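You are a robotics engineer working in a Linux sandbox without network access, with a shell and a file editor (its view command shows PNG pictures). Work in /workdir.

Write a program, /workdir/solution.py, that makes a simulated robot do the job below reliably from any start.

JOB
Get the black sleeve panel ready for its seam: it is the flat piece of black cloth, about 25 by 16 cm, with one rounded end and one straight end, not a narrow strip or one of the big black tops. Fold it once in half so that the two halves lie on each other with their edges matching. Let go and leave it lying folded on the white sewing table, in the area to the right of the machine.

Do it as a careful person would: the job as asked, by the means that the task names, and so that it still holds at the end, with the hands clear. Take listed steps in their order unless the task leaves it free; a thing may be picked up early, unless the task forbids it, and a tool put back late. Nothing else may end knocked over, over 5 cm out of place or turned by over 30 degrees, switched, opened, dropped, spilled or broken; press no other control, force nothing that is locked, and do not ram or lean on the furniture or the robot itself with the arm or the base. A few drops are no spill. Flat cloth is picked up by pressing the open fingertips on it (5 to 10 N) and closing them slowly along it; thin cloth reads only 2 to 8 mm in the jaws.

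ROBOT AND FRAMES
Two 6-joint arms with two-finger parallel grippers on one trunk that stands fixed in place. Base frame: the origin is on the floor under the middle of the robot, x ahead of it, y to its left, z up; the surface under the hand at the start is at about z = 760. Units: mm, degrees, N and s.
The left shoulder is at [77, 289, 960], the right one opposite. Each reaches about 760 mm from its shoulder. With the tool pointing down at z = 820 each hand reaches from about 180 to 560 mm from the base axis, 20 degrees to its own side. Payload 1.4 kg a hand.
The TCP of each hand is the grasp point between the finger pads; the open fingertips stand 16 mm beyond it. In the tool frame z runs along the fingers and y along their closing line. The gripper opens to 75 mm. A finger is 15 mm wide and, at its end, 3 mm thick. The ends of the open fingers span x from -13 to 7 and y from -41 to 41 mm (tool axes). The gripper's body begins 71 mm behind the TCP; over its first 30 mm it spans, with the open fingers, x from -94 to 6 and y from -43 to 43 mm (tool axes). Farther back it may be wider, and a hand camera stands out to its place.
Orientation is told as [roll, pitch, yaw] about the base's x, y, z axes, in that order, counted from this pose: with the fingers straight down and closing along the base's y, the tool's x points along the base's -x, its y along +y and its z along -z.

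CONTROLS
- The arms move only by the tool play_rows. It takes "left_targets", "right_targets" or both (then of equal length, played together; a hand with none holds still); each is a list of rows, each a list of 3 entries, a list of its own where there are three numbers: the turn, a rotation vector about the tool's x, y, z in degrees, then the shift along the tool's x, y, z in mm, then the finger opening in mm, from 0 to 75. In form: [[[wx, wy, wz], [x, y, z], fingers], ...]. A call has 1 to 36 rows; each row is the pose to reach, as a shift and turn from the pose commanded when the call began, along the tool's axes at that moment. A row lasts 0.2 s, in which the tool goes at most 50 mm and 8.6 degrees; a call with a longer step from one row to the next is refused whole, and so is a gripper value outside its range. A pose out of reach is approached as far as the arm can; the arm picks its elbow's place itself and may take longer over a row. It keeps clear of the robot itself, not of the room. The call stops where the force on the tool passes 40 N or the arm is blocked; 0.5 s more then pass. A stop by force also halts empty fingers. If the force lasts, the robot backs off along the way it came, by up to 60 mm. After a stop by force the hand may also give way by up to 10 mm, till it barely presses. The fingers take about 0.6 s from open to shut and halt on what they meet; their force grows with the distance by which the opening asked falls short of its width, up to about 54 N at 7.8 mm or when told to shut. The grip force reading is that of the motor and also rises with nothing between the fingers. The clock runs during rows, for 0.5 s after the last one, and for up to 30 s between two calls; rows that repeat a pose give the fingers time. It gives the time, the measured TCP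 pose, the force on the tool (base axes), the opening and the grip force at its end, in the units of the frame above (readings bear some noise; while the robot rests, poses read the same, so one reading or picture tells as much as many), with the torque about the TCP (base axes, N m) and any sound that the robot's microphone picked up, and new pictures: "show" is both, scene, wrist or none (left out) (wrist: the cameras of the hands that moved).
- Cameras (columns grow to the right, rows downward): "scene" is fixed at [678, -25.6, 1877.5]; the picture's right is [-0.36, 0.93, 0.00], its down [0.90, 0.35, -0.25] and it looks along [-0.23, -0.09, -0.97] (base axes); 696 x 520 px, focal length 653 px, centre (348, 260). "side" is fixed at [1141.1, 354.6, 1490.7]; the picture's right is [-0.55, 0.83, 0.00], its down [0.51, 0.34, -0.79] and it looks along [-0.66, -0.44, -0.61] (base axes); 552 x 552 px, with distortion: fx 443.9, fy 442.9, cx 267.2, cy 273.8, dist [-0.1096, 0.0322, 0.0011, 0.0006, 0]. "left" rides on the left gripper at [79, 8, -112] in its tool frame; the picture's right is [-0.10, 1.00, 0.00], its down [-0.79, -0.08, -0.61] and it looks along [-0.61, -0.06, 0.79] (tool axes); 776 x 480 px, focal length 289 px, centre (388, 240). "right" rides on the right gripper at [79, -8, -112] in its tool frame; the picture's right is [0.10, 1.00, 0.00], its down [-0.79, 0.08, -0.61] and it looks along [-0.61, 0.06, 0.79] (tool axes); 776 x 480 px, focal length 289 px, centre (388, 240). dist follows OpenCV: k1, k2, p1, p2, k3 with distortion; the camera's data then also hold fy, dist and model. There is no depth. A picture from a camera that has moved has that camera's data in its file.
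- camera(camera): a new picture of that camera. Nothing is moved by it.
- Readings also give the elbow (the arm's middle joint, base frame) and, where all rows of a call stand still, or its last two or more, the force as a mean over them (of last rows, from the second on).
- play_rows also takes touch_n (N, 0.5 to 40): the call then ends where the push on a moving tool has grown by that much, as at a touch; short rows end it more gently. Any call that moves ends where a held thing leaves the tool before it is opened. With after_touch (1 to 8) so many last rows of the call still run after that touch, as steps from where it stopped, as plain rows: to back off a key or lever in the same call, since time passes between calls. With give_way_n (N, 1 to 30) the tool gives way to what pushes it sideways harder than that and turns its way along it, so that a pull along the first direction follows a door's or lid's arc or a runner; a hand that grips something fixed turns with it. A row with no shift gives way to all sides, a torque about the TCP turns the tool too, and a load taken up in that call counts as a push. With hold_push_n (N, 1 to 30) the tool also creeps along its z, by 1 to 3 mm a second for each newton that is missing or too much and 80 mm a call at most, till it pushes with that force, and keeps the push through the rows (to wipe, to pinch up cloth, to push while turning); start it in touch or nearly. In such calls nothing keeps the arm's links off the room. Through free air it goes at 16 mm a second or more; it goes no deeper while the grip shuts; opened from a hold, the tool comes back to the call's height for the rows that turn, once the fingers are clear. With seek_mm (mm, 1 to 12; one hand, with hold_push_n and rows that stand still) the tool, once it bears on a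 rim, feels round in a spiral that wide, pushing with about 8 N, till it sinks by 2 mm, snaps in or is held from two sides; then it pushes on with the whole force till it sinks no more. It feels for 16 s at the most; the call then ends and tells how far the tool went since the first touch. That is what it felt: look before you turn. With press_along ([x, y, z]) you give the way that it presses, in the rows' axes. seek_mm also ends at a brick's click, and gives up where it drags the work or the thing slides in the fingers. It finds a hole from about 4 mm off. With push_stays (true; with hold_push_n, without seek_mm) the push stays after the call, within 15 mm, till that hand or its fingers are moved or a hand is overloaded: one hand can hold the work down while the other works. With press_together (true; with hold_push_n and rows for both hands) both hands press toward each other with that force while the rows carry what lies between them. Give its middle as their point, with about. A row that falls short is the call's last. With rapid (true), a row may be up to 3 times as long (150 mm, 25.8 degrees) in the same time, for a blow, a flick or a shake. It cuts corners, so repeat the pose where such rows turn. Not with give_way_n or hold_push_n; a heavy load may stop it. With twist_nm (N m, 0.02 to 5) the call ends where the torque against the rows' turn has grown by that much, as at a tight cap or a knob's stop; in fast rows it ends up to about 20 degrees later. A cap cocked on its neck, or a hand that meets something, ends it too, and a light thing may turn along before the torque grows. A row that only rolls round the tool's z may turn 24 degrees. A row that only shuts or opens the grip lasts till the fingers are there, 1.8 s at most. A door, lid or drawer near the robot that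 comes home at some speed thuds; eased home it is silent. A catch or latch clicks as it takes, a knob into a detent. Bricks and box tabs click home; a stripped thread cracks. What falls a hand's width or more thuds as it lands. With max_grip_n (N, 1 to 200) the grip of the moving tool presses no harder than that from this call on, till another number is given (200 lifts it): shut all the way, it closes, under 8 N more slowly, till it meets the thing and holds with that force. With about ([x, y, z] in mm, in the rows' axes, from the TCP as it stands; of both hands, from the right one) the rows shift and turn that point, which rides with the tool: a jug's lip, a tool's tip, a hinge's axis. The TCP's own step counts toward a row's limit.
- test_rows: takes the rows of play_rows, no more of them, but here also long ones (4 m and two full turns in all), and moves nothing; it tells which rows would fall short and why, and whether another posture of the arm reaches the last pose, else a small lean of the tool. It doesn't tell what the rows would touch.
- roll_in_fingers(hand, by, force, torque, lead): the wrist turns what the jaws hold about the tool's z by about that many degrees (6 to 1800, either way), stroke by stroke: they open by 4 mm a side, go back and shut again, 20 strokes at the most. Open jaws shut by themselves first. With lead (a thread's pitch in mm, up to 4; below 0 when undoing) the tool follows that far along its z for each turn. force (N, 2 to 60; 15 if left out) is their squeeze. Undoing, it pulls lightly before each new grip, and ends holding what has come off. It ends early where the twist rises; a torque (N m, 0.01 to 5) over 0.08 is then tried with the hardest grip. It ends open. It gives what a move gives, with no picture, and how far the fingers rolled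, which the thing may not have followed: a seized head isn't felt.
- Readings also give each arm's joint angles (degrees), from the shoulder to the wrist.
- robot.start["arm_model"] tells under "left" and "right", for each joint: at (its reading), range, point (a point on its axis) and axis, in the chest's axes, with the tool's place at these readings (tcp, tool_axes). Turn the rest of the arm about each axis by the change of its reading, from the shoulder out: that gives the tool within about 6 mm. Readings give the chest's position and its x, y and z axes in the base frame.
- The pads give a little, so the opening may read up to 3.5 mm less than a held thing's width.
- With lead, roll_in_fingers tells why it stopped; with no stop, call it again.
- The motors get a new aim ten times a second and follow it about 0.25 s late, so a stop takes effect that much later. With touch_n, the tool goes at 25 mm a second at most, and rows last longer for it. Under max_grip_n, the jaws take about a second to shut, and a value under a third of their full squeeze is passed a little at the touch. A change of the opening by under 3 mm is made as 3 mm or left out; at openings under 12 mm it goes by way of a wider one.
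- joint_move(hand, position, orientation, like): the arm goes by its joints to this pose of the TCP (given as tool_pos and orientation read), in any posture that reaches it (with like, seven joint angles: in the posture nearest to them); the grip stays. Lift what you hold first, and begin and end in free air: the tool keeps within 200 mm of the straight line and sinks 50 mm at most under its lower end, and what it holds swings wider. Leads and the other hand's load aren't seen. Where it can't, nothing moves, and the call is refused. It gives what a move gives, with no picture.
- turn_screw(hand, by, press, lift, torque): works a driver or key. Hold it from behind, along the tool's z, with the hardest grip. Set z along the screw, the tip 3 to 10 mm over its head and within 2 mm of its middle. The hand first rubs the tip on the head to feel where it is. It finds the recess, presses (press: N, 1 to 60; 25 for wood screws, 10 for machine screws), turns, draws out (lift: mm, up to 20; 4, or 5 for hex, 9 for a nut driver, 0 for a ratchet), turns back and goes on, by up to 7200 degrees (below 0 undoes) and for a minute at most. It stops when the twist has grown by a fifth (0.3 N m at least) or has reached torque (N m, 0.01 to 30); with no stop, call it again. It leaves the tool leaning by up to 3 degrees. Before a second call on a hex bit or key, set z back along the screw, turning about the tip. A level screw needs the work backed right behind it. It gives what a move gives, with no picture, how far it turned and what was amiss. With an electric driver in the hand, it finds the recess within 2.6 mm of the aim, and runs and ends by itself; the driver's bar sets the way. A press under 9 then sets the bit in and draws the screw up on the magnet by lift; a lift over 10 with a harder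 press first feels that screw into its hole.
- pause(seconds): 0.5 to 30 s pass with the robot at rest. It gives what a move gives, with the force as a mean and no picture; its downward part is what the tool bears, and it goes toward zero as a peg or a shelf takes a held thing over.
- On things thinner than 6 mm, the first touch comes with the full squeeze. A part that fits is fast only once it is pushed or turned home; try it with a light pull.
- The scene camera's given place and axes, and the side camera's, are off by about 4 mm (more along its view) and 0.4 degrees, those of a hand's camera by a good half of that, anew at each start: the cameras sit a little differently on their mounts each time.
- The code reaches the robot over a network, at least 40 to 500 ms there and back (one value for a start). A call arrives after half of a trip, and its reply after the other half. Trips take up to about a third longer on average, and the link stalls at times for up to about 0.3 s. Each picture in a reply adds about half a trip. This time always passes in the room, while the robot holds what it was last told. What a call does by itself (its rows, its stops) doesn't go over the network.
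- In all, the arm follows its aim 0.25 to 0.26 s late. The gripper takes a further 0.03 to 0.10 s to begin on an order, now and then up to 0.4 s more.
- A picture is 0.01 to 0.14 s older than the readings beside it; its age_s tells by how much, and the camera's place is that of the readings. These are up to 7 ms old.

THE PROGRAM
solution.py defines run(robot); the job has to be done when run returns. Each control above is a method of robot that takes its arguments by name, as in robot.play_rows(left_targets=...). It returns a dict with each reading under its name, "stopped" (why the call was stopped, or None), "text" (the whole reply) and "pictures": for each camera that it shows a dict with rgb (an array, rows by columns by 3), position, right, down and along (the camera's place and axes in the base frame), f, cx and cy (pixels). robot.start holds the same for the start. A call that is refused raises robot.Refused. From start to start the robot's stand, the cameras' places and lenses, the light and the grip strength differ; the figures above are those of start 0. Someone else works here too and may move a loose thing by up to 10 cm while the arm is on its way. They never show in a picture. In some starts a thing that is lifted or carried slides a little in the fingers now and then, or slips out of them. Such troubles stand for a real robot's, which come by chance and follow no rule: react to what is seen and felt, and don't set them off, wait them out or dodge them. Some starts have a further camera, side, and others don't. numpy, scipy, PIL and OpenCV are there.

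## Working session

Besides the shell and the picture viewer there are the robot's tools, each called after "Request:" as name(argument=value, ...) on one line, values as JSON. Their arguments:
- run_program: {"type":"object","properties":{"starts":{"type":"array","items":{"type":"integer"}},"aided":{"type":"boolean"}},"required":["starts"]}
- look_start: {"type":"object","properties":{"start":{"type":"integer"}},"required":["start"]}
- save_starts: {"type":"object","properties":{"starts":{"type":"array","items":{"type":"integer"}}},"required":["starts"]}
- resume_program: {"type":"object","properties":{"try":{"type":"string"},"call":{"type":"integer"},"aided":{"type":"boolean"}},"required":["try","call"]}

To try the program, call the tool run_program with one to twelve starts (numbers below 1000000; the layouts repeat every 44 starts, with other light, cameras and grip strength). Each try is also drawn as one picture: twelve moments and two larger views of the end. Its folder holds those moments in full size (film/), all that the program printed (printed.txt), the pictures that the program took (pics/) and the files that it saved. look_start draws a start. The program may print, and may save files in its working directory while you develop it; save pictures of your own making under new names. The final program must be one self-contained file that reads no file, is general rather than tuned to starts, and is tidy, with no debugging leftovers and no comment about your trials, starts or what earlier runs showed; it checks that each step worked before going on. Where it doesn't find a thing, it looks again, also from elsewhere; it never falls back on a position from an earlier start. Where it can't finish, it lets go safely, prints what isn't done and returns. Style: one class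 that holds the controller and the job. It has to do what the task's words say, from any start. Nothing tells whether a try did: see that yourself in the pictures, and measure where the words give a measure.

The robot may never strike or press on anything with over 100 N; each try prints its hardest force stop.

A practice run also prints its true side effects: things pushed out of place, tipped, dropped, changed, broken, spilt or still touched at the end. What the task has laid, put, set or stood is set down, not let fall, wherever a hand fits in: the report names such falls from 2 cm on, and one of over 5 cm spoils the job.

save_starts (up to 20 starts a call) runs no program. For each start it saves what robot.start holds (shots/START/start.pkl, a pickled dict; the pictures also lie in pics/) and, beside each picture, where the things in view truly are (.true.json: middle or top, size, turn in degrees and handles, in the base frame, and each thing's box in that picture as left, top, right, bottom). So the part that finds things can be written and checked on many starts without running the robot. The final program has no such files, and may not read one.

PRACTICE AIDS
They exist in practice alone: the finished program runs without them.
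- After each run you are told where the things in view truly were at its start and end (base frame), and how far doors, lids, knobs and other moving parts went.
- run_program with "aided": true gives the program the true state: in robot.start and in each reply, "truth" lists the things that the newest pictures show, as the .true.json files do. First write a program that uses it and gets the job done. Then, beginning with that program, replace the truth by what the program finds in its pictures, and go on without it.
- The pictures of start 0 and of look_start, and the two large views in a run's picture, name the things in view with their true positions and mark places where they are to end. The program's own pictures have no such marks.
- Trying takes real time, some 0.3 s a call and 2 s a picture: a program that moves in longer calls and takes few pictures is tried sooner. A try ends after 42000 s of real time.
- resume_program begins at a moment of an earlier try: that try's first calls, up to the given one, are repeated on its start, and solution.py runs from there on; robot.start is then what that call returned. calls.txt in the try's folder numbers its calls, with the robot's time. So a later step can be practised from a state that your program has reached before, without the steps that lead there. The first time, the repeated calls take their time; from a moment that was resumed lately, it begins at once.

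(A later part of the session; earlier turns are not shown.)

View /workdir/dev/m.png

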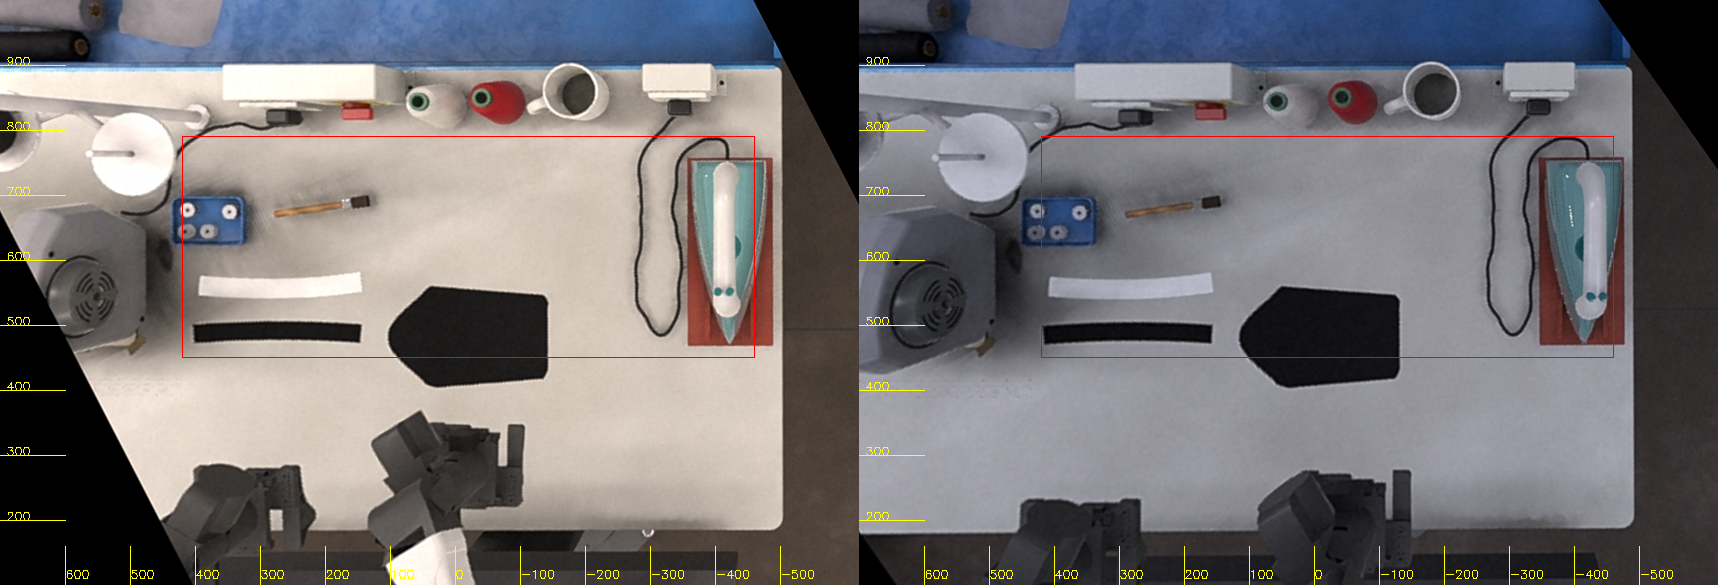

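```bash
cd /workdir; ls; ls dev runs; cat dev/core.py
```

```text
__pycache__
dev
pics
runs
shots
solution.py
start0
dev:
a.png
base.py
common.py
core.py
devlog.py
e1.py
e2.py
e3.py
e4.py
e5.py
g.py
kin.py
m.png
mk.sh
mont.py
mont2.py
ov.py
ov0.png
ov1.png
r.png
r.py
r2.py
rep.sh
t1.py
t2.py
t3.py
util.py
vis.py

runs:
003_start0
004_start1
004_start3
005_start0
005_start1
006_start0
006_start2
006_start3
007_start0
007_start2
007_start3
import numpy as np, cv2
from scipy import ndimage
from scipy.optimize import least_squares
from scipy.spatial import cKDTree
from scipy.spatial.transform import Rotation as Rot

TABLE=760.
HANDS=('left','right')
DOWN=np.diag([-1.,1.,-1.])
TIP=np.array([4.,0.,16.])
JOINTS=[0,1,3,4,5,6]
FRICTION=np.array([.2,.75,.65,.4,.4,.25])
def rot(v): return Rot.from_rotvec(v,degrees=True).as_matrix()
def rotvec(R): return Rot.from_matrix(R).as_rotvec(degrees=True)
def from_rpy(o): return Rot.from_euler('xyz',o,degrees=True).as_matrix()@DOWN
def unit(v): return np.asarray(v,float)/np.linalg.norm(v)
def project(cam,P):
    d=np.asarray(P,float)-np.asarray(cam['position'])
    z=np.maximum(d@np.asarray(cam['along']),1e-3); x=d@np.asarray(cam['right'])/z; y=d@np.asarray(cam['down'])/z
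    if 'dist' in cam:
        k1,k2,p1,p2,k3=cam['dist']; r2=x*x+y*y; g=1+k1*r2+k2*r2**2+k3*r2**3
        x,y=x*g+2*p1*x*y+p2*(r2+2*x*x), y*g+p1*(r2+2*y*y)+2*p2*x*y
    return np.stack([cam['cx']-.5+cam['f']*x,cam['cy']-.5+cam.get('fy',cam['f'])*y],-1)
def lift(xy,z=TABLE+1):
    xy=np.asarray(xy,float); return np.concatenate([xy,np.full(xy.shape[:-1]+(1,),z)],-1)
def gray(cam): return cam['rgb'].astype(np.float32).mean(2)
def sample(im,uv):
    return ndimage.map_coordinates(im,[uv[...,1],uv[...,0]],order=1,cval=np.nan)
def resample(poly,step=2.):
    q=np.vstack([poly,poly[:1]]); s=np.r_[0,np.cumsum(np.linalg.norm(np.diff(q,axis=0),axis=1))]
    t=np.linspace(0,s[-1],int(s[-1]/step),endpoint=False)
    return np.c_[np.interp(t,s,q[:,0]),np.interp(t,s,q[:,1])]
def area(p): return .5*np.sum(p[:,0]*np.roll(p[:,1],-1)-p[:,1]*np.roll(p[:,0],-1))
def normals(p):
    t=np.roll(p,-2,0)-np.roll(p,2,0); t/=np.linalg.norm(t,axis=1)[:,None]+1e-9; return np.c_[t[:,1],-t[:,0]]
def dark_shapes(cam,box=(180,780,-480,380)):
    X,Y=np.meshgrid(np.arange(box[0],box[1]),np.arange(box[2],box[3]),indexing='ij')
    g=gray(cam); top=sample(g,project(cam,lift(np.stack([X,Y],-1))))
    white=np.nanpercentile(top,70); black=np.nanpercentile(top,2)
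    m=(np.nan_to_num(top,nan=white)<black+.35*(white-black)).astype(np.uint8)
    m=cv2.morphologyEx(m,cv2.MORPH_OPEN,cv2.getStructuringElement(cv2.MORPH_ELLIPSE,(11,11)))
    out=[]
    for c in cv2.findContours(m,cv2.RETR_EXTERNAL,cv2.CHAIN_APPROX_NONE)[0]:
        p=c[:,0,::-1].astype(float)+[box[0],box[2]]
        if abs(area(p))<6000: continue
        if area(p)<0: p=p[::-1]
        p=resample(ndimage.gaussian_filter1d(p,2,axis=0,mode='wrap'))
        n=normals(p); t=np.arange(-8,8.01,.25)
        prof=sample(g,project(cam,lift(p[:,None]+t[None,:,None]*n[:,None])))
        prof=np.nan_to_num(prof,nan=white)
        lo,hi=prof[:,:6].mean(1),prof[:,-6:].mean(1)
        frac=np.clip((prof-lo[:,None])/np.maximum(hi-lo,1)[:,None]*5-2,0,1)
        off=t[-1]+.125-frac.sum(1)*.25
        off=np.where(hi-lo>.3*(white-black),off,0)
        out.append(resample(ndimage.gaussian_filter1d(p+np.clip(off,-5,5)[:,None]*n,.8,axis=0,mode='wrap')))
    return out
def sym_axis(p):
    c=cv2.moments(p.astype(np.float32)); o=np.array([c['m10'],c['m01']])/c['m00']
    a=.5*np.arctan2(2*c['mu11'],c['mu20']-c['mu02']); tree=cKDTree(resample(p,.5))
    def res(x):
        v=np.array([-np.sin(x[0]),np.cos(x[0])]); q=p-2*np.outer((p-o)@v-x[1],v); return tree.query(q)[0]
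    r=least_squares(res,[a,0],x_scale=[.01,1],loss='soft_l1')
    u=np.array([np.cos(r.x[0]),np.sin(r.x[0])]); v=np.array([-u[1],u[0]]); o=o+r.x[1]*v
    s=(p-o)@u; w=np.abs((p-o)@v)
    if w[s>s.max()-15].max()>w[s<s.min()+15].max(): u=-u
    return o,u,np.sqrt(np.mean(r.fun**2))
def moved(cam,R,t):
    c=dict(cam); c['position']=R@cam['position']+t
    for k in ('right','down','along'): c[k]=R@cam[k]
    return c
def finger_mask(cam,p,R,w,grow=7):
    m=np.zeros(cam['rgb'].shape[:2],np.uint8)
    for s in (-1,1):
        q=np.array([(7,w/2,16),(7,w/2+3,16),(-13,w/2,16),(-94,w/2,-71),(6,w/2+28,-55),(6,w/2+28,-75),(6,w/2,-75)])*[1,s,1]
        cv2.fillConvexPoly(m,cv2.convexHull(project(cam,p+q@R.T).astype(np.int32)),1)
    q=np.array([(x,y,z) for x in (6,-20) for y in (-50,50) for z in (-58,-120)])
    cv2.fillConvexPoly(m,cv2.convexHull(project(cam,p+q@R.T).astype(np.int32)),1)
    return cv2.dilate(m,np.ones((2*grow+1,2*grow+1),np.uint8))>0
def edge_points(cam,hide):
    g=cv2.GaussianBlur(gray(cam),(0,0),1.)
    lo=cv2.erode(g,np.ones((9,9),np.uint8)); hi=cv2.dilate(g,np.ones((9,9),np.uint8))
    gx=cv2.Sobel(g,cv2.CV_32F,1,0)/8; gy=cv2.Sobel(g,cv2.CV_32F,0,1)/8; mag=np.hypot(gx,gy)+1e-6
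    d=((lo+hi)/2-g)/mag
    ok=(lo<.42*hi)&(hi>.5*np.percentile(g,75))&(np.abs(d)<.55)&(mag>.1*(hi-lo))&~hide
    ok[:5]=ok[-5:]=False; ok[:,:5]=ok[:,-5:]=False
    v,u=np.nonzero(ok); n=np.c_[gx[ok],gy[ok]]/mag[ok][:,None]
    return np.c_[u,v]+n*d[ok][:,None],n
def align(views,pixels,x0,cov,gates):
    """views: [(edges, edge normals, hidden)]; pixels(x)-> per view (uv, uv of outward-shifted points)"""
    x=x0.copy(); prior=np.linalg.inv(cov)
    for gate in np.repeat(gates,2):
        pairs=[]; seen=0
        for (E,N,hide),(uv,out) in zip(views,pixels(x)):
            H,W=hide.shape
            t=np.gradient(uv,axis=0); n=np.c_[t[:,1],-t[:,0]]; n/=np.linalg.norm(n,axis=1)[:,None]+1e-9
            n*=np.sign(np.sum(n*(out-uv),1))[:,None]
            vis=(uv[:,0]>6)&(uv[:,0]<W-7)&(uv[:,1]>6)&(uv[:,1]<H-7)
            vis[vis]=~hide[uv[vis,1].astype(int),uv[vis,0].astype(int)]
            if len(E)==0: return None
            d,j=cKDTree(np.c_[E,N*gate*1.5]).query(np.c_[uv,n*gate*1.5]); ok=vis&(d<gate*1.3)
            pairs.append((ok,E[j[ok]],N[j[ok]])); seen+=vis.sum()
        f=lambda x: np.concatenate([np.sum((uv[ok]-e)*n,1) for (uv,_),(ok,e,n) in zip(pixels(x),pairs)])
        r=f(x)
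        if len(r)<20: return None
        J=np.stack([(f(x+dx)-r)/1e-3 for dx in np.eye(len(x))*1e-3],1)
        s=max(gate/3,.7); wt=1/(1+(r/s)**2)/s**2/6
        A=J.T@(J*wt[:,None])
        x=x+np.linalg.solve(A+prior,-J.T@(wt*r)-prior@(x-x0))
    return dict(x=x,info=A,n=len(r),share=len(r)/seen,rms=float(np.sqrt(np.mean(f(x)**2))))

class Arm:
    def __init__(s,start,h):
        s.name=h
        m=start['arm_model'][h]; C=np.array(start['chest axes']).T; c=np.array(start['chest position'])
        s.q0=np.array(m['at'])[JOINTS]; s.pt=np.array(m['point'])[JOINTS]@C.T+c; s.ax=np.array(m['axis'])[JOINTS]@C.T
        s.ax/=np.linalg.norm(s.ax,axis=1)[:,None]
        s.p0=C@m['tcp']+c; s.R0=Rot.from_matrix(C@np.array(m['tool_axes']).T).as_matrix(); s.range=np.array(m['range'])[JOINTS]
        s.theta=np.zeros(18); s.cov=np.diag(np.r_[[2.2]*6,8,8,4,2,2,2,.4,.4,.4,.6,.6,.6]**2)
        s.update(start); s.cmd=(s.p,s.R); s.grip=75.
    def update(s,r):
        h=s.name; s.p=np.array(r[h+'_tool_pos'],float); s.R=from_rpy(r[h+'_orientation']); s.q=np.array(r[h+'_joint angles'])[JOINTS]
        s.width=r[h+'_gripper_width']; s.force=np.array(r.get(h+'_mean force',r[h+'_wrist_force']))
    def fk(s,q):
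        R=np.eye(3); t=np.zeros(3); A=[];P=[]
        for a,p,d in zip(s.ax,s.pt,q-s.q0):
            A.append(R@a); P.append(R@p+t)
            D=rot(a*d); t=t+R@(p-D@p); R=R@D
        p=R@s.p0+t; A=np.array(A)
        return p,R@s.R0,np.vstack([A.T,np.radians(np.cross(A,p-np.array(P))).T])
    def ik(s,p,R,q=None):
        q=np.array(s.q if q is None else q,float)
        for i in range(40):
            p1,R1,J=s.fk(q); e=np.r_[rotvec(R@R1.T),p-p1]
            if np.abs(e).max()<1e-2: break
            d=np.linalg.solve(J.T@J+1e-2*np.eye(6),J.T@e); q=np.clip(q+d/max(1,np.abs(d).max()/15),*s.range.T)
        return q,np.abs(e).max()
    def basis(s,q):
        p,R,J=s.fk(q); Z=np.zeros((3,3)); I=np.eye(3)
        turn=np.vstack([I,np.radians(np.cross(I,p-s.pt[0])).T])
        sag=J[:,1:4]*J[5,1:4]/np.radians(400)
        return np.hstack([J,np.vstack([Z,I]),np.vstack([Z,R]),turn,sag])
    def true(s):
        x=s.basis(s.q)@s.theta; R=rot(x[:3])@s.R
        return s.p+x[3:]+R@TIP,R
    def joints_for(s,tip,R,q=None):
        p=tip-R@TIP; x=np.zeros(6)
        for i in range(3):
            q,miss=s.ik(p-x[3:],rot(-x[:3])@R,q); x=s.basis(q)@s.theta
        return q,miss
    def camera(s,cam,x=None):
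        x=s.basis(s.q)@s.theta if x is None else x
        D=rot(x[:3]); return moved(cam,D,s.p-D@s.p+x[3:])
    def view(s,cam):
        hide=finger_mask(cam,s.p,s.R,s.width); return (*edge_points(cam,hide),hide)
    def calibrate(s,cam,outline):
        H=s.basis(s.q); x0=H@s.theta; noise=np.diag(np.r_[[.15]*3,[.7]*3]**2); cov=H@s.cov@H.T+noise
        P=lift(outline); Pn=lift(outline+normals(outline))
        def pixels(x):
            c=s.camera(cam,x); return [(project(c,P),project(c,Pn))]
        wide=np.sqrt(np.trace(cov[3:,3:]))>8
        f=align([s.view(cam)],pixels,x0,cov,[60,40,25,15,8,4,2.5,2] if wide else [15,8,4,2.5,2])
        if f is None or f['share']<.85 or f['rms']>.6: return False,f
        d=f['x']-x0; f['d']=d
        gain=s.cov@H.T@np.linalg.inv(cov); post=np.linalg.inv(f['info']+np.linalg.inv(cov))
        s.theta=s.theta+gain@d; s.cov=s.cov-gain@(cov-post)@gain.T
        return True,f

class Ctl:
    def __init__(s,robot):
        s.robot=robot; s.last=robot.start; s.arms={h:Arm(robot.start,h) for h in HANDS}
    def note(s,*a): pass
    def record(s,tag): pass
    def play(s,paths,tag='',**kw):
        a={}
        for h,path in paths.items():
            p0,R0=s.arms[h].cmd
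            a[h+'_targets']=[[rotvec(R0.T@R).tolist(),(R0.T@(p-p0)).tolist(),float(g)] for p,R,g in path]
        r=s.robot.play_rows(**a,**kw); s.last=r
        for h,path in paths.items():
            s.arms[h].cmd=path[-1][:2]; s.arms[h].grip=path[-1][2]
        for arm in s.arms.values(): arm.update(r)
        s.record(tag); return r
    def follow(s,routes,step=30,turn=7,hold=1,grip=None,tag='',**kw):
        """routes: hand -> list of (tip, R) in true coordinates"""
        cmds={}
        for h,route in routes.items():
            arm=s.arms[h]; q=arm.q; cmds[h]=[arm.cmd]
            for tip,R in route:
                q1,miss=arm.joints_for(np.asarray(tip,float),R,q)
                if miss>1: s.note('MISS',h,miss)
                cmds[h].append(arm.fk(q1+FRICTION*np.clip((q1-q)/.4,-1,1))[:2]); q=q1
        return s.stream(cmds,step,turn,hold,grip,tag,**kw)
    def stream(s,cmds,step=30,turn=7,hold=1,grip=None,tag='',**kw):
        paths={h:[] for h in cmds}
        for k in range(1,len(next(iter(cmds.values())))):
            n=max(max(np.linalg.norm(c[k][0]-c[k-1][0])/step,np.linalg.norm(rotvec(c[k-1][1].T@c[k][1]))/turn) for c in cmds.values())
            n=max(1,int(np.ceil(n)))
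            for h,c in cmds.items():
                (p0,R0),(p1,R1)=c[k-1],c[k]; w=rotvec(R0.T@R1); g=s.arms[h].grip if grip is None else grip
                paths[h]+=[(p0+(p1-p0)*i/n,R0@rot(w*i/n),g) for i in range(1,n+1)]
        for h in paths: paths[h]+=paths[h][-1:]*hold
        n=len(next(iter(paths.values())))
        for i in range(0,n,36):
            r=s.play({h:p[i:i+36] for h,p in paths.items()},tag=tag,**(kw if i+36>=n else {}))
        return r
    def go(s,goals,**kw): return s.follow({h:[g] for h,g in goals.items()},**kw)
    def settle(s,goals,tol=1.5,rounds=4,zw=.4,tag='settle'):
        for i in range(rounds):
            cmds={}
            for h,(tip,R) in goals.items():
                arm=s.arms[h]; t,Rn=arm.true()
                if np.linalg.norm((t-tip)*[1,1,zw])<tol and np.linalg.norm(rotvec(Rn@R.T))<1: continue
                q,_=arm.joints_for(tip,R); qc,_=arm.ik(*arm.cmd); e=q-arm.q; lag=qc-arm.q
                sg=np.sign(e); push=np.where(np.abs(e)>.08,sg*np.maximum(sg*lag,FRICTION*.8),lag-e)
                cmds[h]=[arm.cmd,arm.fk(q+push)[:2]]
            if not cmds: return True
            s.stream(cmds,hold=0,tag=tag)
        return False
```

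```bash
cd /workdir/dev; cat devlog.py common.py e5.py mk.sh rep.sh mont2.py util.py
```

```text
import pickle,os,json,traceback
np.set_printoptions(precision=1,suppress=True,linewidth=220)
class Dev:
    def note(s,*a):
        print(*a,file=s._f(),flush=True)
    def _f(s):
        if not hasattr(s,'_fh'): s._fh=open('notes.txt','w'); s._log=[]
        return s._fh
    def record(s,tag):
        s._f(); r=s.last
        s._log.append((tag,dict(r),{h:dict(cmd=a.cmd,theta=a.theta.copy(),cov=a.cov.copy()) for h,a in s.arms.items()}))
        t=f"#{len(s._log)} {tag} t={r['clock']} {r['stopped'] or ''}"
        for h,a in s.arms.items():
            tip,R=a.true(); t+=f" |{h[0]} {tip} tilt {np.degrees(np.arcsin(R[2,1])):.1f} lagz {a.p[2]-a.cmd[0][2]:.1f} Fz {a.force[2]:.1f} w {a.width}"
        p=[x for x in r.get('truth',[]) if 'sleeve' in x['name']]
        if p and (r.get('pictures') or tag.isupper()): t+=f"\n      {np.array(p[0]['own_corners']).astype(int).tolist()} top {p[0]['top_z']} open {p[0]['lies_open']}"
        s.note(t)
    def dump(s):
        pickle.dump((s.robot.start,s._log,getattr(s,'keep',{})),open('log.pkl','wb'))
START=int(os.path.basename(os.getcwd()).split('start')[-1].split('_')[0]) if 'start' in os.getcwd() else 0
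STIFF=np.array([80.,80,80,40,10,10])
SGN={'left':1,'right':-1}
def orient(h,out,lean,tip=0.,axis=None,roll=0.):
    """out: horizontal unit vector along which the jaws close; roll>0: outer finger lower"""
    side=np.array([-out[1],out[0],0.])*SGN[h]   # camera side
    z=np.array([0,0,-1.]); R=np.c_[side,np.cross(z,side),z]@rot([0,-lean,0])
    R=rot(np.array([-out[1],out[0],0])*roll)@R
    return rot(np.r_[axis,0]*-tip)@R if tip else R
def turn2(a): return rot([0,0,a])[:2,:2]
class Base(Dev,Ctl):
    def park(s,**kw):
        return s.go({'right':(np.array([250,-420,930.]),from_rpy([0,0,30])),'left':(np.array([260,320,920.]),from_rpy([0,0,-50]))},step=40,tag='park',**kw)
    def cal(s,r,P):
        for h,a in s.arms.items():
            ok,f=a.calibrate(r['pictures'][h],P)
            if not ok: s.note('  cal',h,ok,*([] if f is None else [f['n'],round(f['share'],2),round(f['rms'],2),f.get('d')]))
    def shape(s,r):
        P=[p for p in dark_shapes(r['pictures']['scene']) if 25000<area(p)<38000][0]; o,u,e=sym_axis(P); v=np.array([u[1],-u[0]]); s.keep={'P':P}
        Q=np.c_[(P-o)@v,(P-o)@u]; s.Q=np.roll(Q,-np.argmax(Q[:,0]),0); s.N=normals(s.Q); s.pose=np.r_[np.degrees(np.arctan2(v[1],v[0])),o]
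    def w(s,q,pose=None):
        pose=s.pose if pose is None else pose; return np.asarray(q)@turn2(pose[0]).T+pose[1:]
    def d(s,q): return np.asarray(q)@turn2(s.pose[0]).T
    def where(s,r,k=None,sd=(5.,15,15)):
        k=np.ones(len(s.Q),bool) if k is None else k
        hs=[h for h in HANDS if h in r['pictures']]
        cams=[s.arms[h].camera(r['pictures'][h]) for h in hs]; views=[s.arms[h].view(r['pictures'][h]) for h in hs]
        def pixels(x):
            A=lift(s.w(s.Q[k],x)); B=lift(s.w(s.Q[k]+s.N[k],x)); return [(project(c,A),project(c,B)) for c in cams]
        f=align(views,pixels,s.pose,np.diag(sd)**2,[40,25,15,8,4,3])
        s.note('  where',f and (f['x'],f['n'],round(float(f['share']),2),round(f['rms'],2)))
        if f and f['share']>.6: s.pose=f['x']
    def press_cmd(s,h,tip,R,force):
        a=s.arms[h]; q,_=a.joints_for(tip,R); q2,_=a.joints_for(tip+[0,0,8],R,q); p,Rq,J=a.fk(q)
        F=np.array([0,0,-force]); tau=(np.degrees(J[3:]).T@F+J[:3].T@np.cross(Rq@TIP,F))/1000
        return a.fk(q+FRICTION*np.clip((q-q2)/.4,-1,1)+np.degrees(tau/STIFF))[:2]
    def edge_at(s,U):
        return s.Q[np.argmin(np.where((s.Q[:,0]>0)&(s.N[:,0]>.3),np.abs(s.Q[:,1]-U),1e9))]
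    def pinch(s,G,w0,force,show='wrist',slide=0,outs=None):
        H={h:(lift(g,TABLE+8),R) for h,(g,R) in G.items()}
        s.go(H,step=12,grip=w0,tag='hover',hold=0); s.settle(H,rounds=2,zw=0)
        r=s.stream({h:[s.arms[h].cmd,s.press_cmd(h,lift(g,TABLE),R,0),s.press_cmd(h,lift(g,TABLE),R,force)] for h,(g,R) in G.items()},step=6,hold=1,tag='press')
        gs=np.r_[np.arange(w0-3.1,2,-3.1),0,0,0,0]
        return s.play({h:[(s.arms[h].cmd[0]-[0,0,.2*(i%2)]-(np.r_[outs[h],0]*slide*(w0-g)/2 if slide else 0),s.arms[h].cmd[1],g) for i,g in enumerate(gs)] for h in G},tag='close',show=show)
def run(robot):
    j=Job(robot)
    try: j.run(**CFG[START])
    except Exception: traceback.print_exc()
    j.dump()
class Job(Base):
    def run(s,d=14,gap=8,lean=25,roll=3,force=7,inset=(12,16),tip=38,rho=.97,zrel=10,over=0,peak=1.):
        s.shape(s.park(show='scene')); Q=s.Q; P=s.w(Q)
        iS=np.argmax(Q[:,0]+.35*Q[:,1])
        us={'left':Q[iS,1]-inset[0],'right':Q[:,1].min()+inset[1]}
        E={h:s.edge_at(us[h]) for h in HANDS}; v=s.d([1,0]); u=s.d([0,1])
        r=s.go({h:(lift(s.w([0,E[h][1]+SGN[h]*45]),TABLE+110),orient(h,v,25)) for h in HANDS},tag='view',show='wrist',grip=d+gap); s.cal(r,P)
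        r=s.go({h:(lift(s.w(E[h]*[-1,1]+[10,0]),TABLE+45),orient(h,v,lean,tip,u)) for h in HANDS},tag='rehearse',show='wrist'); s.cal(r,P)
        r=s.go({h:(lift(s.w(E[h]-[10,0]),TABLE+45),orient(h,v,lean)) for h in HANDS},tag='over',show='wrist'); s.cal(r,P)
        G={h:(s.w(E[h]+[(gap-d)/2,0]),orient(h,v,lean,roll=roll)) for h in HANDS}
        s.pinch(G,d+gap,force,show='none')
        now={h:a.true()[0] for h,a in s.arms.items()}
        r=s.follow({h:[(lift(now[h][:2]-v*dx,TABLE+z),G[h][1]) for dx,z in ((1,10),(10,25))] for h in HANDS},step=6,tag='LIFT',show='wrist')
        near=(Q[:,0]<-5)
        s.where(r,near)
        A={h:E[h][0]-d+over for h in HANDS}
        def arc(phi):
            res={}
            for h in HANDS:
                c,sn=np.cos(np.radians(phi)),np.sin(np.radians(phi))
                k=np.interp(phi,[0,45,90,135,180],[1,.93*peak,peak,rho,1])
                z=max(A[h]*k*sn,0); z=np.hypot(z,zrel) if phi>90 else z
                res[h]=(lift(s.w([A[h]*k*c,E[h][1]]),TABLE+z),orient(h,s.d([1,0]),lean,np.interp(phi,[60,140],[0,tip]),s.d([0,1])))
            return res
        for ps in ([45,60],[75,90],[105,120],[135,150]):
            r=s.follow({h:[arc(t)[h] for t in ps] for h in HANDS},step=6,turn=4,tag=f'CARRY{ps[-1]}',show='wrist' if ps[-1] in (90,150) else 'none')
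            if r.get('pictures'): s.where(r,near&(Q[:,0]<-20))
        r=s.follow({h:[arc(t)[h] for t in (165,180)] for h in HANDS},step=5,tag='LAY'); s.settle(arc(180),rounds=2)
        s.note('goal',{h:arc(180)[h][0] for h in HANDS})
        r=s.stream({h:[a.cmd,a.cmd] for h,a in s.arms.items()},tag='laid',show='wrist',hold=0)
        r=s.stream({h:[a.cmd,a.cmd] for h,a in s.arms.items()},grip=12,hold=1,tag='OPEN')
        now={h:a.true() for h,a in s.arms.items()}
        r=s.follow({h:[(now[h][0]+np.r_[-v*12,6],now[h][1]),(now[h][0]+np.r_[-v*30,25],now[h][1])] for h in HANDS},step=6,tag='back',show='wrist')
        r=s.go({h:(lift(s.w([-45,us[h]+SGN[h]*10]),TABLE+65),orient(h,v,20)) for h in HANDS},grip=60,tag='view',show='wrist')
        s.park(show='scene')
#!/bin/bash
cd /workdir/dev; (cat core.py devlog.py common.py $1; echo "CFG=$2") > ../solution.py; python3 -m py_compile ../solution.py; date
#!/bin/bash
# rep.sh run pattern
for d in /workdir/runs/$1*; do echo "== $(basename $d)"; grep -A1 -E "$2" $d/notes.txt | grep -v '^--' | sed -E "s/ t=[0-9.]* //; s/lagz [-0-9.]* //g; s/ +/ /g; s/, /,/g" | cut -c1-160; cat $d/printed.txt | tail -5; done
import sys,glob,cv2,numpy as np,os,pickle
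# mont2.py run tags(regex) crop scale
import re
out=[]
x0,y0,x1,y1=map(int,sys.argv[3].split(',')); sc=float(sys.argv[4])
for run in sys.argv[1].split(','):
  d=glob.glob(f'/workdir/runs/{run}*')[0]; st,L,k=pickle.load(open(d+'/log.pkl','rb'))
  for cam in (sys.argv[5].split(',') if len(sys.argv)>5 else ('right','left')):
    row=[]
    for i,(tag,r,A) in enumerate(L):
        if re.search(sys.argv[2],f'#{i+1} {tag}') and cam in r.get('pictures',{}):
            im=r['pictures'][cam]['rgb'][y0:y1,x0:x1,::-1]; im=cv2.GaussianBlur(im,(0,0),.7)/np.percentile(im,97); im=(255*np.clip(im,0,1)**0.45).astype(np.uint8)
            im=cv2.resize(im,None,fx=sc,fy=sc,interpolation=cv2.INTER_AREA if sc<1 else cv2.INTER_CUBIC)
            cv2.putText(im,f'{run[4:]} {i+1} {tag} {cam[0]}',(3,15),0,0.5,(0,0,255),1); row.append(im)
    if row: out.append(np.hstack(row))
W=max(o.shape[1] for o in out)
cv2.imwrite('/workdir/dev/m.png',np.vstack([np.pad(o,((0,0),(0,W-o.shape[1]),(0,0))) for o in out]))
import pickle,json,numpy as np,cv2
def project(cam,P):
    d=np.asarray(P,float)-np.asarray(cam['position'])
    z=d@np.asarray(cam['along']); x=d@np.asarray(cam['right'])/z; y=d@np.asarray(cam['down'])/z
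    if 'dist' in cam:
        k1,k2,p1,p2,k3=cam['dist']; r2=x*x+y*y; g=1+k1*r2+k2*r2**2+k3*r2**3
        x,y=x*g+2*p1*x*y+p2*(r2+2*x*x), y*g+p1*(r2+2*y*y)+2*p2*x*y
    return np.stack([cam['cx']+cam['f']*x,cam['cy']+cam.get('fy',cam['f'])*y],-1)
def rectify(cam,x0,x1,y0,y1,s=2,z=761):
    X,Y=np.meshgrid(np.arange(x1,x0,-1/s),np.arange(y1,y0,-1/s),indexing='ij')
    uv=project(cam,np.stack([X,Y,np.full_like(X,z)],-1)).astype(np.float32)
    return cv2.remap(cam['rgb'],uv[...,0]-.5,uv[...,1]-.5,cv2.INTER_CUBIC)
def loadpic(p):
    c=json.load(open(p.replace('.png','.json'))); c['rgb']=cv2.imread(p)[...,::-1].copy(); return c
```

View /workdir/start0/pics/000_scene.png

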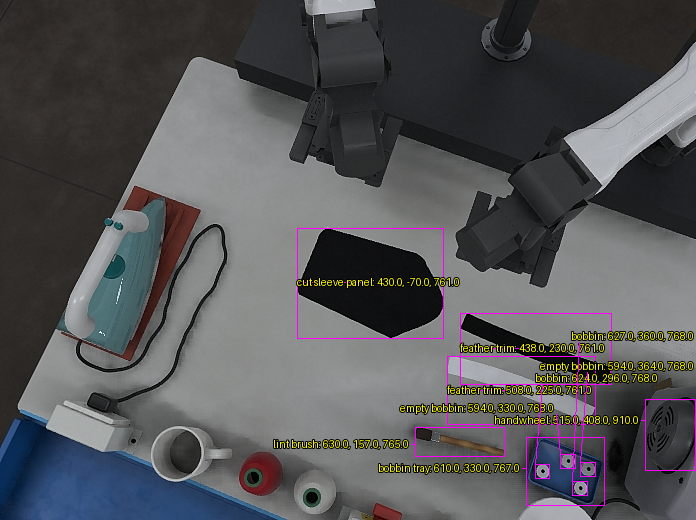

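```bash
cd /workdir; ls runs/007_start2 runs/007_start2/film; cat runs/007_start2/notes.txt | cut -c1-220; tail -3 solution.py; cat shots/0/*scene.true.json 2>/dev/null | head -c 3000; ls shots/0
```

```text
runs/007_start2:
calls.txt
film
film.png
log.pkl
notes.txt
pics
printed.txt
solution.py

runs/007_start2/film:
00_0s.png
01_2s.png
02_8s.png
03_13s.png
04_24s.png
05_30s.png
06_30s.png
07_36s.png
08_42s.png
09_49s.png
10_54s.png
11_54s.png
#1 park t=2.5  |l [257.9 319.6 919.8] tilt -0.2 lagz -0.1 Fz 0.7 w 74.9 |r [ 245.9 -420.2  931.2] tilt -0.1 lagz 0.6 Fz 0.2 w 74.9
      [[364, -132, 761], [495, -131, 761], [509, 43, 761], [356, 50, 761]] top 761.0 open 1.0
#2 view t=5.7  |l [434.4  70.9 868.8] tilt 0.3 lagz 0.8 Fz -0.4 w 22.0 |r [ 437.6 -170.9  871.1] tilt -0.5 lagz 2.8 Fz 0.3 w 22.0
      [[364, -132, 761], [495, -131, 761], [509, 43, 761], [356, 50, 761]] top 761.0 open 1.0
#3 rehearse t=8.2  |l [366.   24.2 810.8] tilt 45.5 lagz 2.6 Fz 2.1 w 22.0 |r [ 378.9 -127.6  810.6] tilt -45.8 lagz 2.9 Fz 2.5 w 22.0
      [[364, -132, 761], [495, -131, 761], [509, 43, 761], [356, 50, 761]] top 761.0 open 1.0
#4 over t=10.7  |l [501.7  26.6 806. ] tilt -0.0 lagz 4.2 Fz -0.5 w 22.0 |r [ 489.4 -126.4  807. ] tilt -0.2 lagz 4.7 Fz 1.2 w 22.0
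      [[364, -132, 761], [495, -131, 761], [509, 43, 761], [356, 50, 761]] top 761.0 open 1.0
#5 hover t=12.4  |l [508.4  26.8 768.6] tilt -3.2 lagz 3.9 Fz 0.0 w 22.0 |r [ 495.7 -126.9  769. ] tilt 3.3 lagz 4.0 Fz 1.4 w 22.0
#6 settle t=13.3  |l [510.1  25.5 767.5] tilt -3.1 lagz 4.2 Fz 1.5 w 22.0 |r [ 496.1 -127.7  769.4] tilt 3.3 lagz 4.3 Fz 1.1 w 22.0
#7 press t=15.9  |l [508.8  26.8 759.8] tilt -2.9 lagz 35.8 Fz 9.5 w 21.7 |r [ 496.5 -128.   761. ] tilt 2.9 lagz 31.3 Fz 10.2 w 22.0
#8 close t=23.6 stopped in row 6 (left hand): the held thing left the tool; the commanded pose is now the measured one |l [511.5  21.2 762.7] tilt -2.4 lagz 38.8 Fz 1.5 w 3.4 |r [ 496.6 -123.3  763.7] tilt 2.8 lagz 34.3 
#9 LIFT t=27.2  |l [511.9  11.8 818.8] tilt 0.4 lagz 29.4 Fz -0.4 w 1.5 |r [ 497.3 -116.1  813.4] tilt -0.1 lagz 25.4 Fz -1.2 w 1.5
      [[401, -131, 761], [492, -119, 813], [509, 25, 824], [398, 51, 761]] top 825.0 open 0.82
  where (array([ -1.7, 471.5, -26.2]), 245, 0.89, 1.04)
#10 CARRY60 t=30.4  |l [515.8  17.  853.1] tilt 3.2 lagz 29.7 Fz -1.3 w 1.5 |r [ 506.8 -118.8  836.9] tilt -3.3 lagz 26.3 Fz -0.8 w 1.5
      [[427, -119, 761], [501, -121, 836], [513, 29, 858], [445, 62, 761]] top 859.0 open 0.61
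#11 CARRY90 t=32.9  |l [481.3  19.3 864.9] tilt 20.1 lagz 29.3 Fz 0.3 w 1.1 |r [ 477.7 -120.2  846.7] tilt -20.1 lagz 26.3 Fz -1.3 w 1.5
      [[425, -120, 761], [471, -123, 846], [475, 32, 871], [446, 61, 761]] top 871.0 open 0.39
  where (array([ -9.3, 512. , -25.2]), 215, 0.91, 0.91)
#12 CARRY120 t=35.9  |l [495.6  24.  853. ] tilt 37.6 lagz 29.1 Fz -0.5 w 1.1 |r [ 480.5 -112.4  838. ] tilt -36.7 lagz 26.1 Fz -1.4 w 1.5
      [[424, -114, 761], [472, -115, 837], [487, 37, 859], [443, 67, 761]] top 859.0 open 0.45
#13 CARRY150 t=38.6  |l [475.6  26.2 825.7] tilt 48.5 lagz 37.3 Fz 2.2 w 1.1 |r [ 462.8 -109.5  815. ] tilt -47.1 lagz 32.0 Fz 1.8 w 1.5
      [[420, -114, 761], [455, -112, 814], [466, 40, 832], [442, 67, 761]] top 832.0 open 0.52
  where (array([ -9.7, 508.1, -21. ]), 200, 1.0, 0.8)
#14 LAY t=40.9  |l [465.2  31.3 802.3] tilt 48.5 lagz 34.4 Fz 1.5 w 1.1 |r [ 453.4 -102.5  799.7] tilt -47.3 lagz 30.9 Fz 2.4 w 1.5
      [[421, -114, 761], [446, -105, 799], [455, 45, 809], [441, 67, 761]] top 809.0 open 0.55
#15 settle t=42.0  |l [455.   38.8 778. ] tilt 45.6 lagz 36.2 Fz 2.8 w 1.1 |r [ 440.9 -109.5  775.6] tilt -45.3 lagz 32.1 Fz 2.0 w 1.5
#16 settle t=42.9  |l [452.2  39.9 773.8] tilt 45.0 lagz 35.8 Fz 4.1 w 1.1 |r [ 440.5 -111.8  773.9] tilt -45.1 lagz 31.7 Fz 1.6 w 1.5
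goal {'left': array([454. ,  41.6, 774. ]), 'right': array([ 440.4, -111.7,  774. ])}
#17 laid t=43.8  |l [452.2  39.9 773.9] tilt 45.0 lagz 35.9 Fz 1.9 w 1.1 |r [ 440.5 -111.8  773.9] tilt -45.1 lagz 31.7 Fz 1.8 w 1.5
      [[421, -115, 761], [432, -113, 774], [443, 53, 781], [441, 66, 761]] top 781.0 open 0.54
#18 OPEN t=45.2  |l [451.9  41.1 772.9] tilt 44.8 lagz 34.9 Fz 1.2 w 12.2 |r [ 440.2 -112.7  773. ] tilt -45.0 lagz 30.8 Fz 2.1 w 12.5
      [[421, -110, 761], [428, -96, 778], [437, 63, 775], [441, 71, 761]] top 779.0 open 0.54
#19 back t=48.7  |l [432.8  30.8 827.7] tilt 49.1 lagz 27.3 Fz -2.1 w 12.2 |r [ 422.5 -105.   825.9] tilt -48.0 lagz 26.5 Fz -3.1 w 12.5
      [[421, -110, 761], [422, -99, 766], [433, 64, 766], [441, 71, 761]] top 771.0 open 0.55
#20 view t=51.1  |l [483.2  38.1 860.2] tilt 3.6 lagz 37.2 Fz -0.8 w 60.0 |r [ 456.  -113.5  854.7] tilt -3.6 lagz 31.9 Fz -0.4 w 60.0
      [[421, -110, 761], [422, -99, 766], [433, 64, 766], [441, 71, 761]] top 771.0 open 0.55
#21 park t=54.3  |l [263.  316.3 921.8] tilt 0.3 lagz 1.5 Fz 0.6 w 60.0 |r [ 249.3 -413.7  927.7] tilt 1.1 lagz -1.9 Fz -0.7 w 60.0
      [[421, -110, 761], [422, -99, 766], [433, 64, 766], [441, 71, 761]] top 771.0 open 0.55
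        r=s.go({h:(lift(s.w([-45,us[h]+SGN[h]*10]),TABLE+65),orient(h,v,20)) for h in HANDS},grip=60,tag='view',show='wrist')
        s.park(show='scene')
CFG={0:dict(),2:dict(peak=1.12,rho=1.0,tip=45,zrel=14),3:dict(tip=20)}
pics
start.pkl
```

View /workdir/runs/007_start2/film.png

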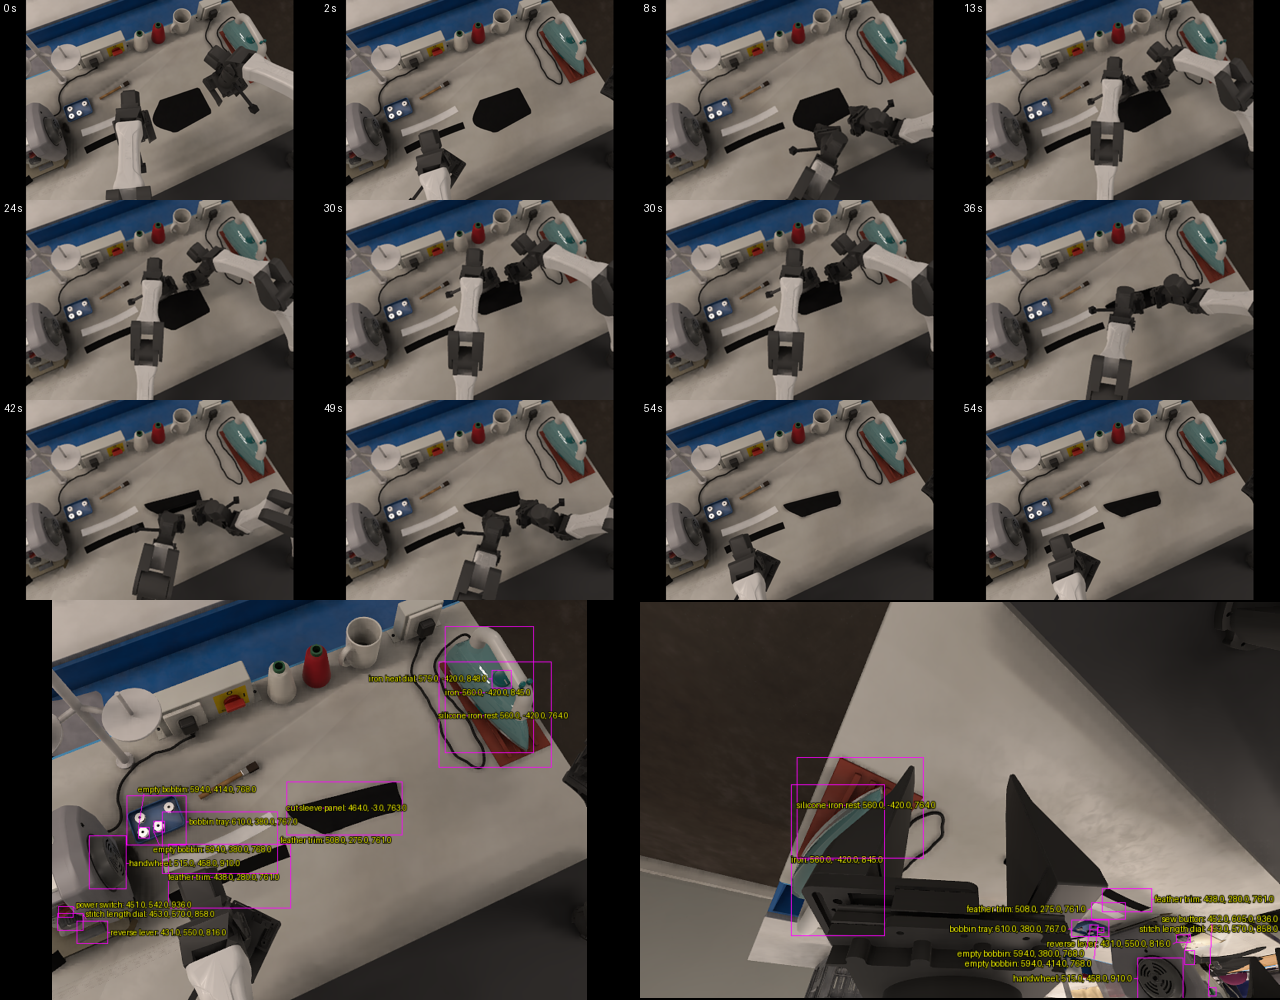

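```bash
cd /workdir; ls pics | head; python3 - <<'E'
import pickle,json
st,L,k=pickle.load(open('runs/007_start2/log.pkl','rb'))
for t in L[-1][1]['truth']:
    if 'sleeve' in t['name'] or 'wing' in t['name'] or 'table' in t['name']: print(t)
print(L[-1][1].keys())
print(L[7][1]['text'])
E
```

```text
{'name': 'cut sleeve panel', 'centre': [464.0, -3.0, 763.0], 'corners': [[519.0, 118.0, 761.0], [485.0, 108.0, 764.0], [421.0, -110.0, 764.0], [476.0, -125.0, 771.0]], 'top_z': 771.0, 'own_corners': [[421.0, -110.0, 761.0], [422.0, -99.0, 766.0], [433.0, 64.0, 766.0], [441.0, 71.0, 761.0]], 'lies_open': 0.55}
{'name': 'sewing table wing', 'top': [570.0, -20.0, 760.0], 'size': [880.0, 340.0], 'yaw': -90.0}
dict_keys(['stopped', 'text', 'clock', 'left_tool_pos', 'left_orientation', 'left_wrist_force', 'left_torque', 'left_gripper_width', 'left_gripper_force', 'left_joint angles', 'left_elbow', 'right_tool_pos', 'right_orientation', 'right_wrist_force', 'right_torque', 'right_gripper_width', 'right_gripper_force', 'right_joint angles', 'right_elbow', "left joints allow a turn about the tool's z of", "right joints allow a turn about the tool's z of", 'chest position', 'chest axes', 'truth', 'pictures'])
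clock: 23.6
left_tool_pos: [503.9, 36.6, 779.2]
left_orientation: [-8.6, -26.0, -80.9]
left_wrist_force: [1.3, 0.5, 1.5]
left_torque: [-0.08, -0.03, -0.01]
left_gripper_width: 3.4
left_gripper_force: 0.1
left_joint angles: [26.1, 64.9, 0.0, 50.9, 56.1, 63.9, -54.9]
left_elbow: [293.0, 186.0, 1072.0]
right_tool_pos: [487.8, -122.5, 780.0]
right_orientation: [6.3, -27.8, 83.2]
right_wrist_force: [0.6, 0.1, 0.3]
right_torque: [0.07, 0.0, 0.03]
right_gripper_width: 3.4
right_gripper_force: 0.0
right_joint angles: [17.3, 51.1, 0.0, 77.3, 45.8, 62.1, -66.0]
right_elbow: [275.1, -232.9, 1126.0]
left joints allow a turn about the tool's z of: [60.0, -180.0]
right joints allow a turn about the tool's z of: [190.0, -50.0]
chest position: [0.1, 0.1, 959.8]
chest axes: [[1.0, 0.0, 0.0], [0.0, 1.0, 0.0], [0.0, 0.0, 1.0]]
stopped in row 6 (left hand): the held thing left the tool; the commanded pose is now the measured one
```

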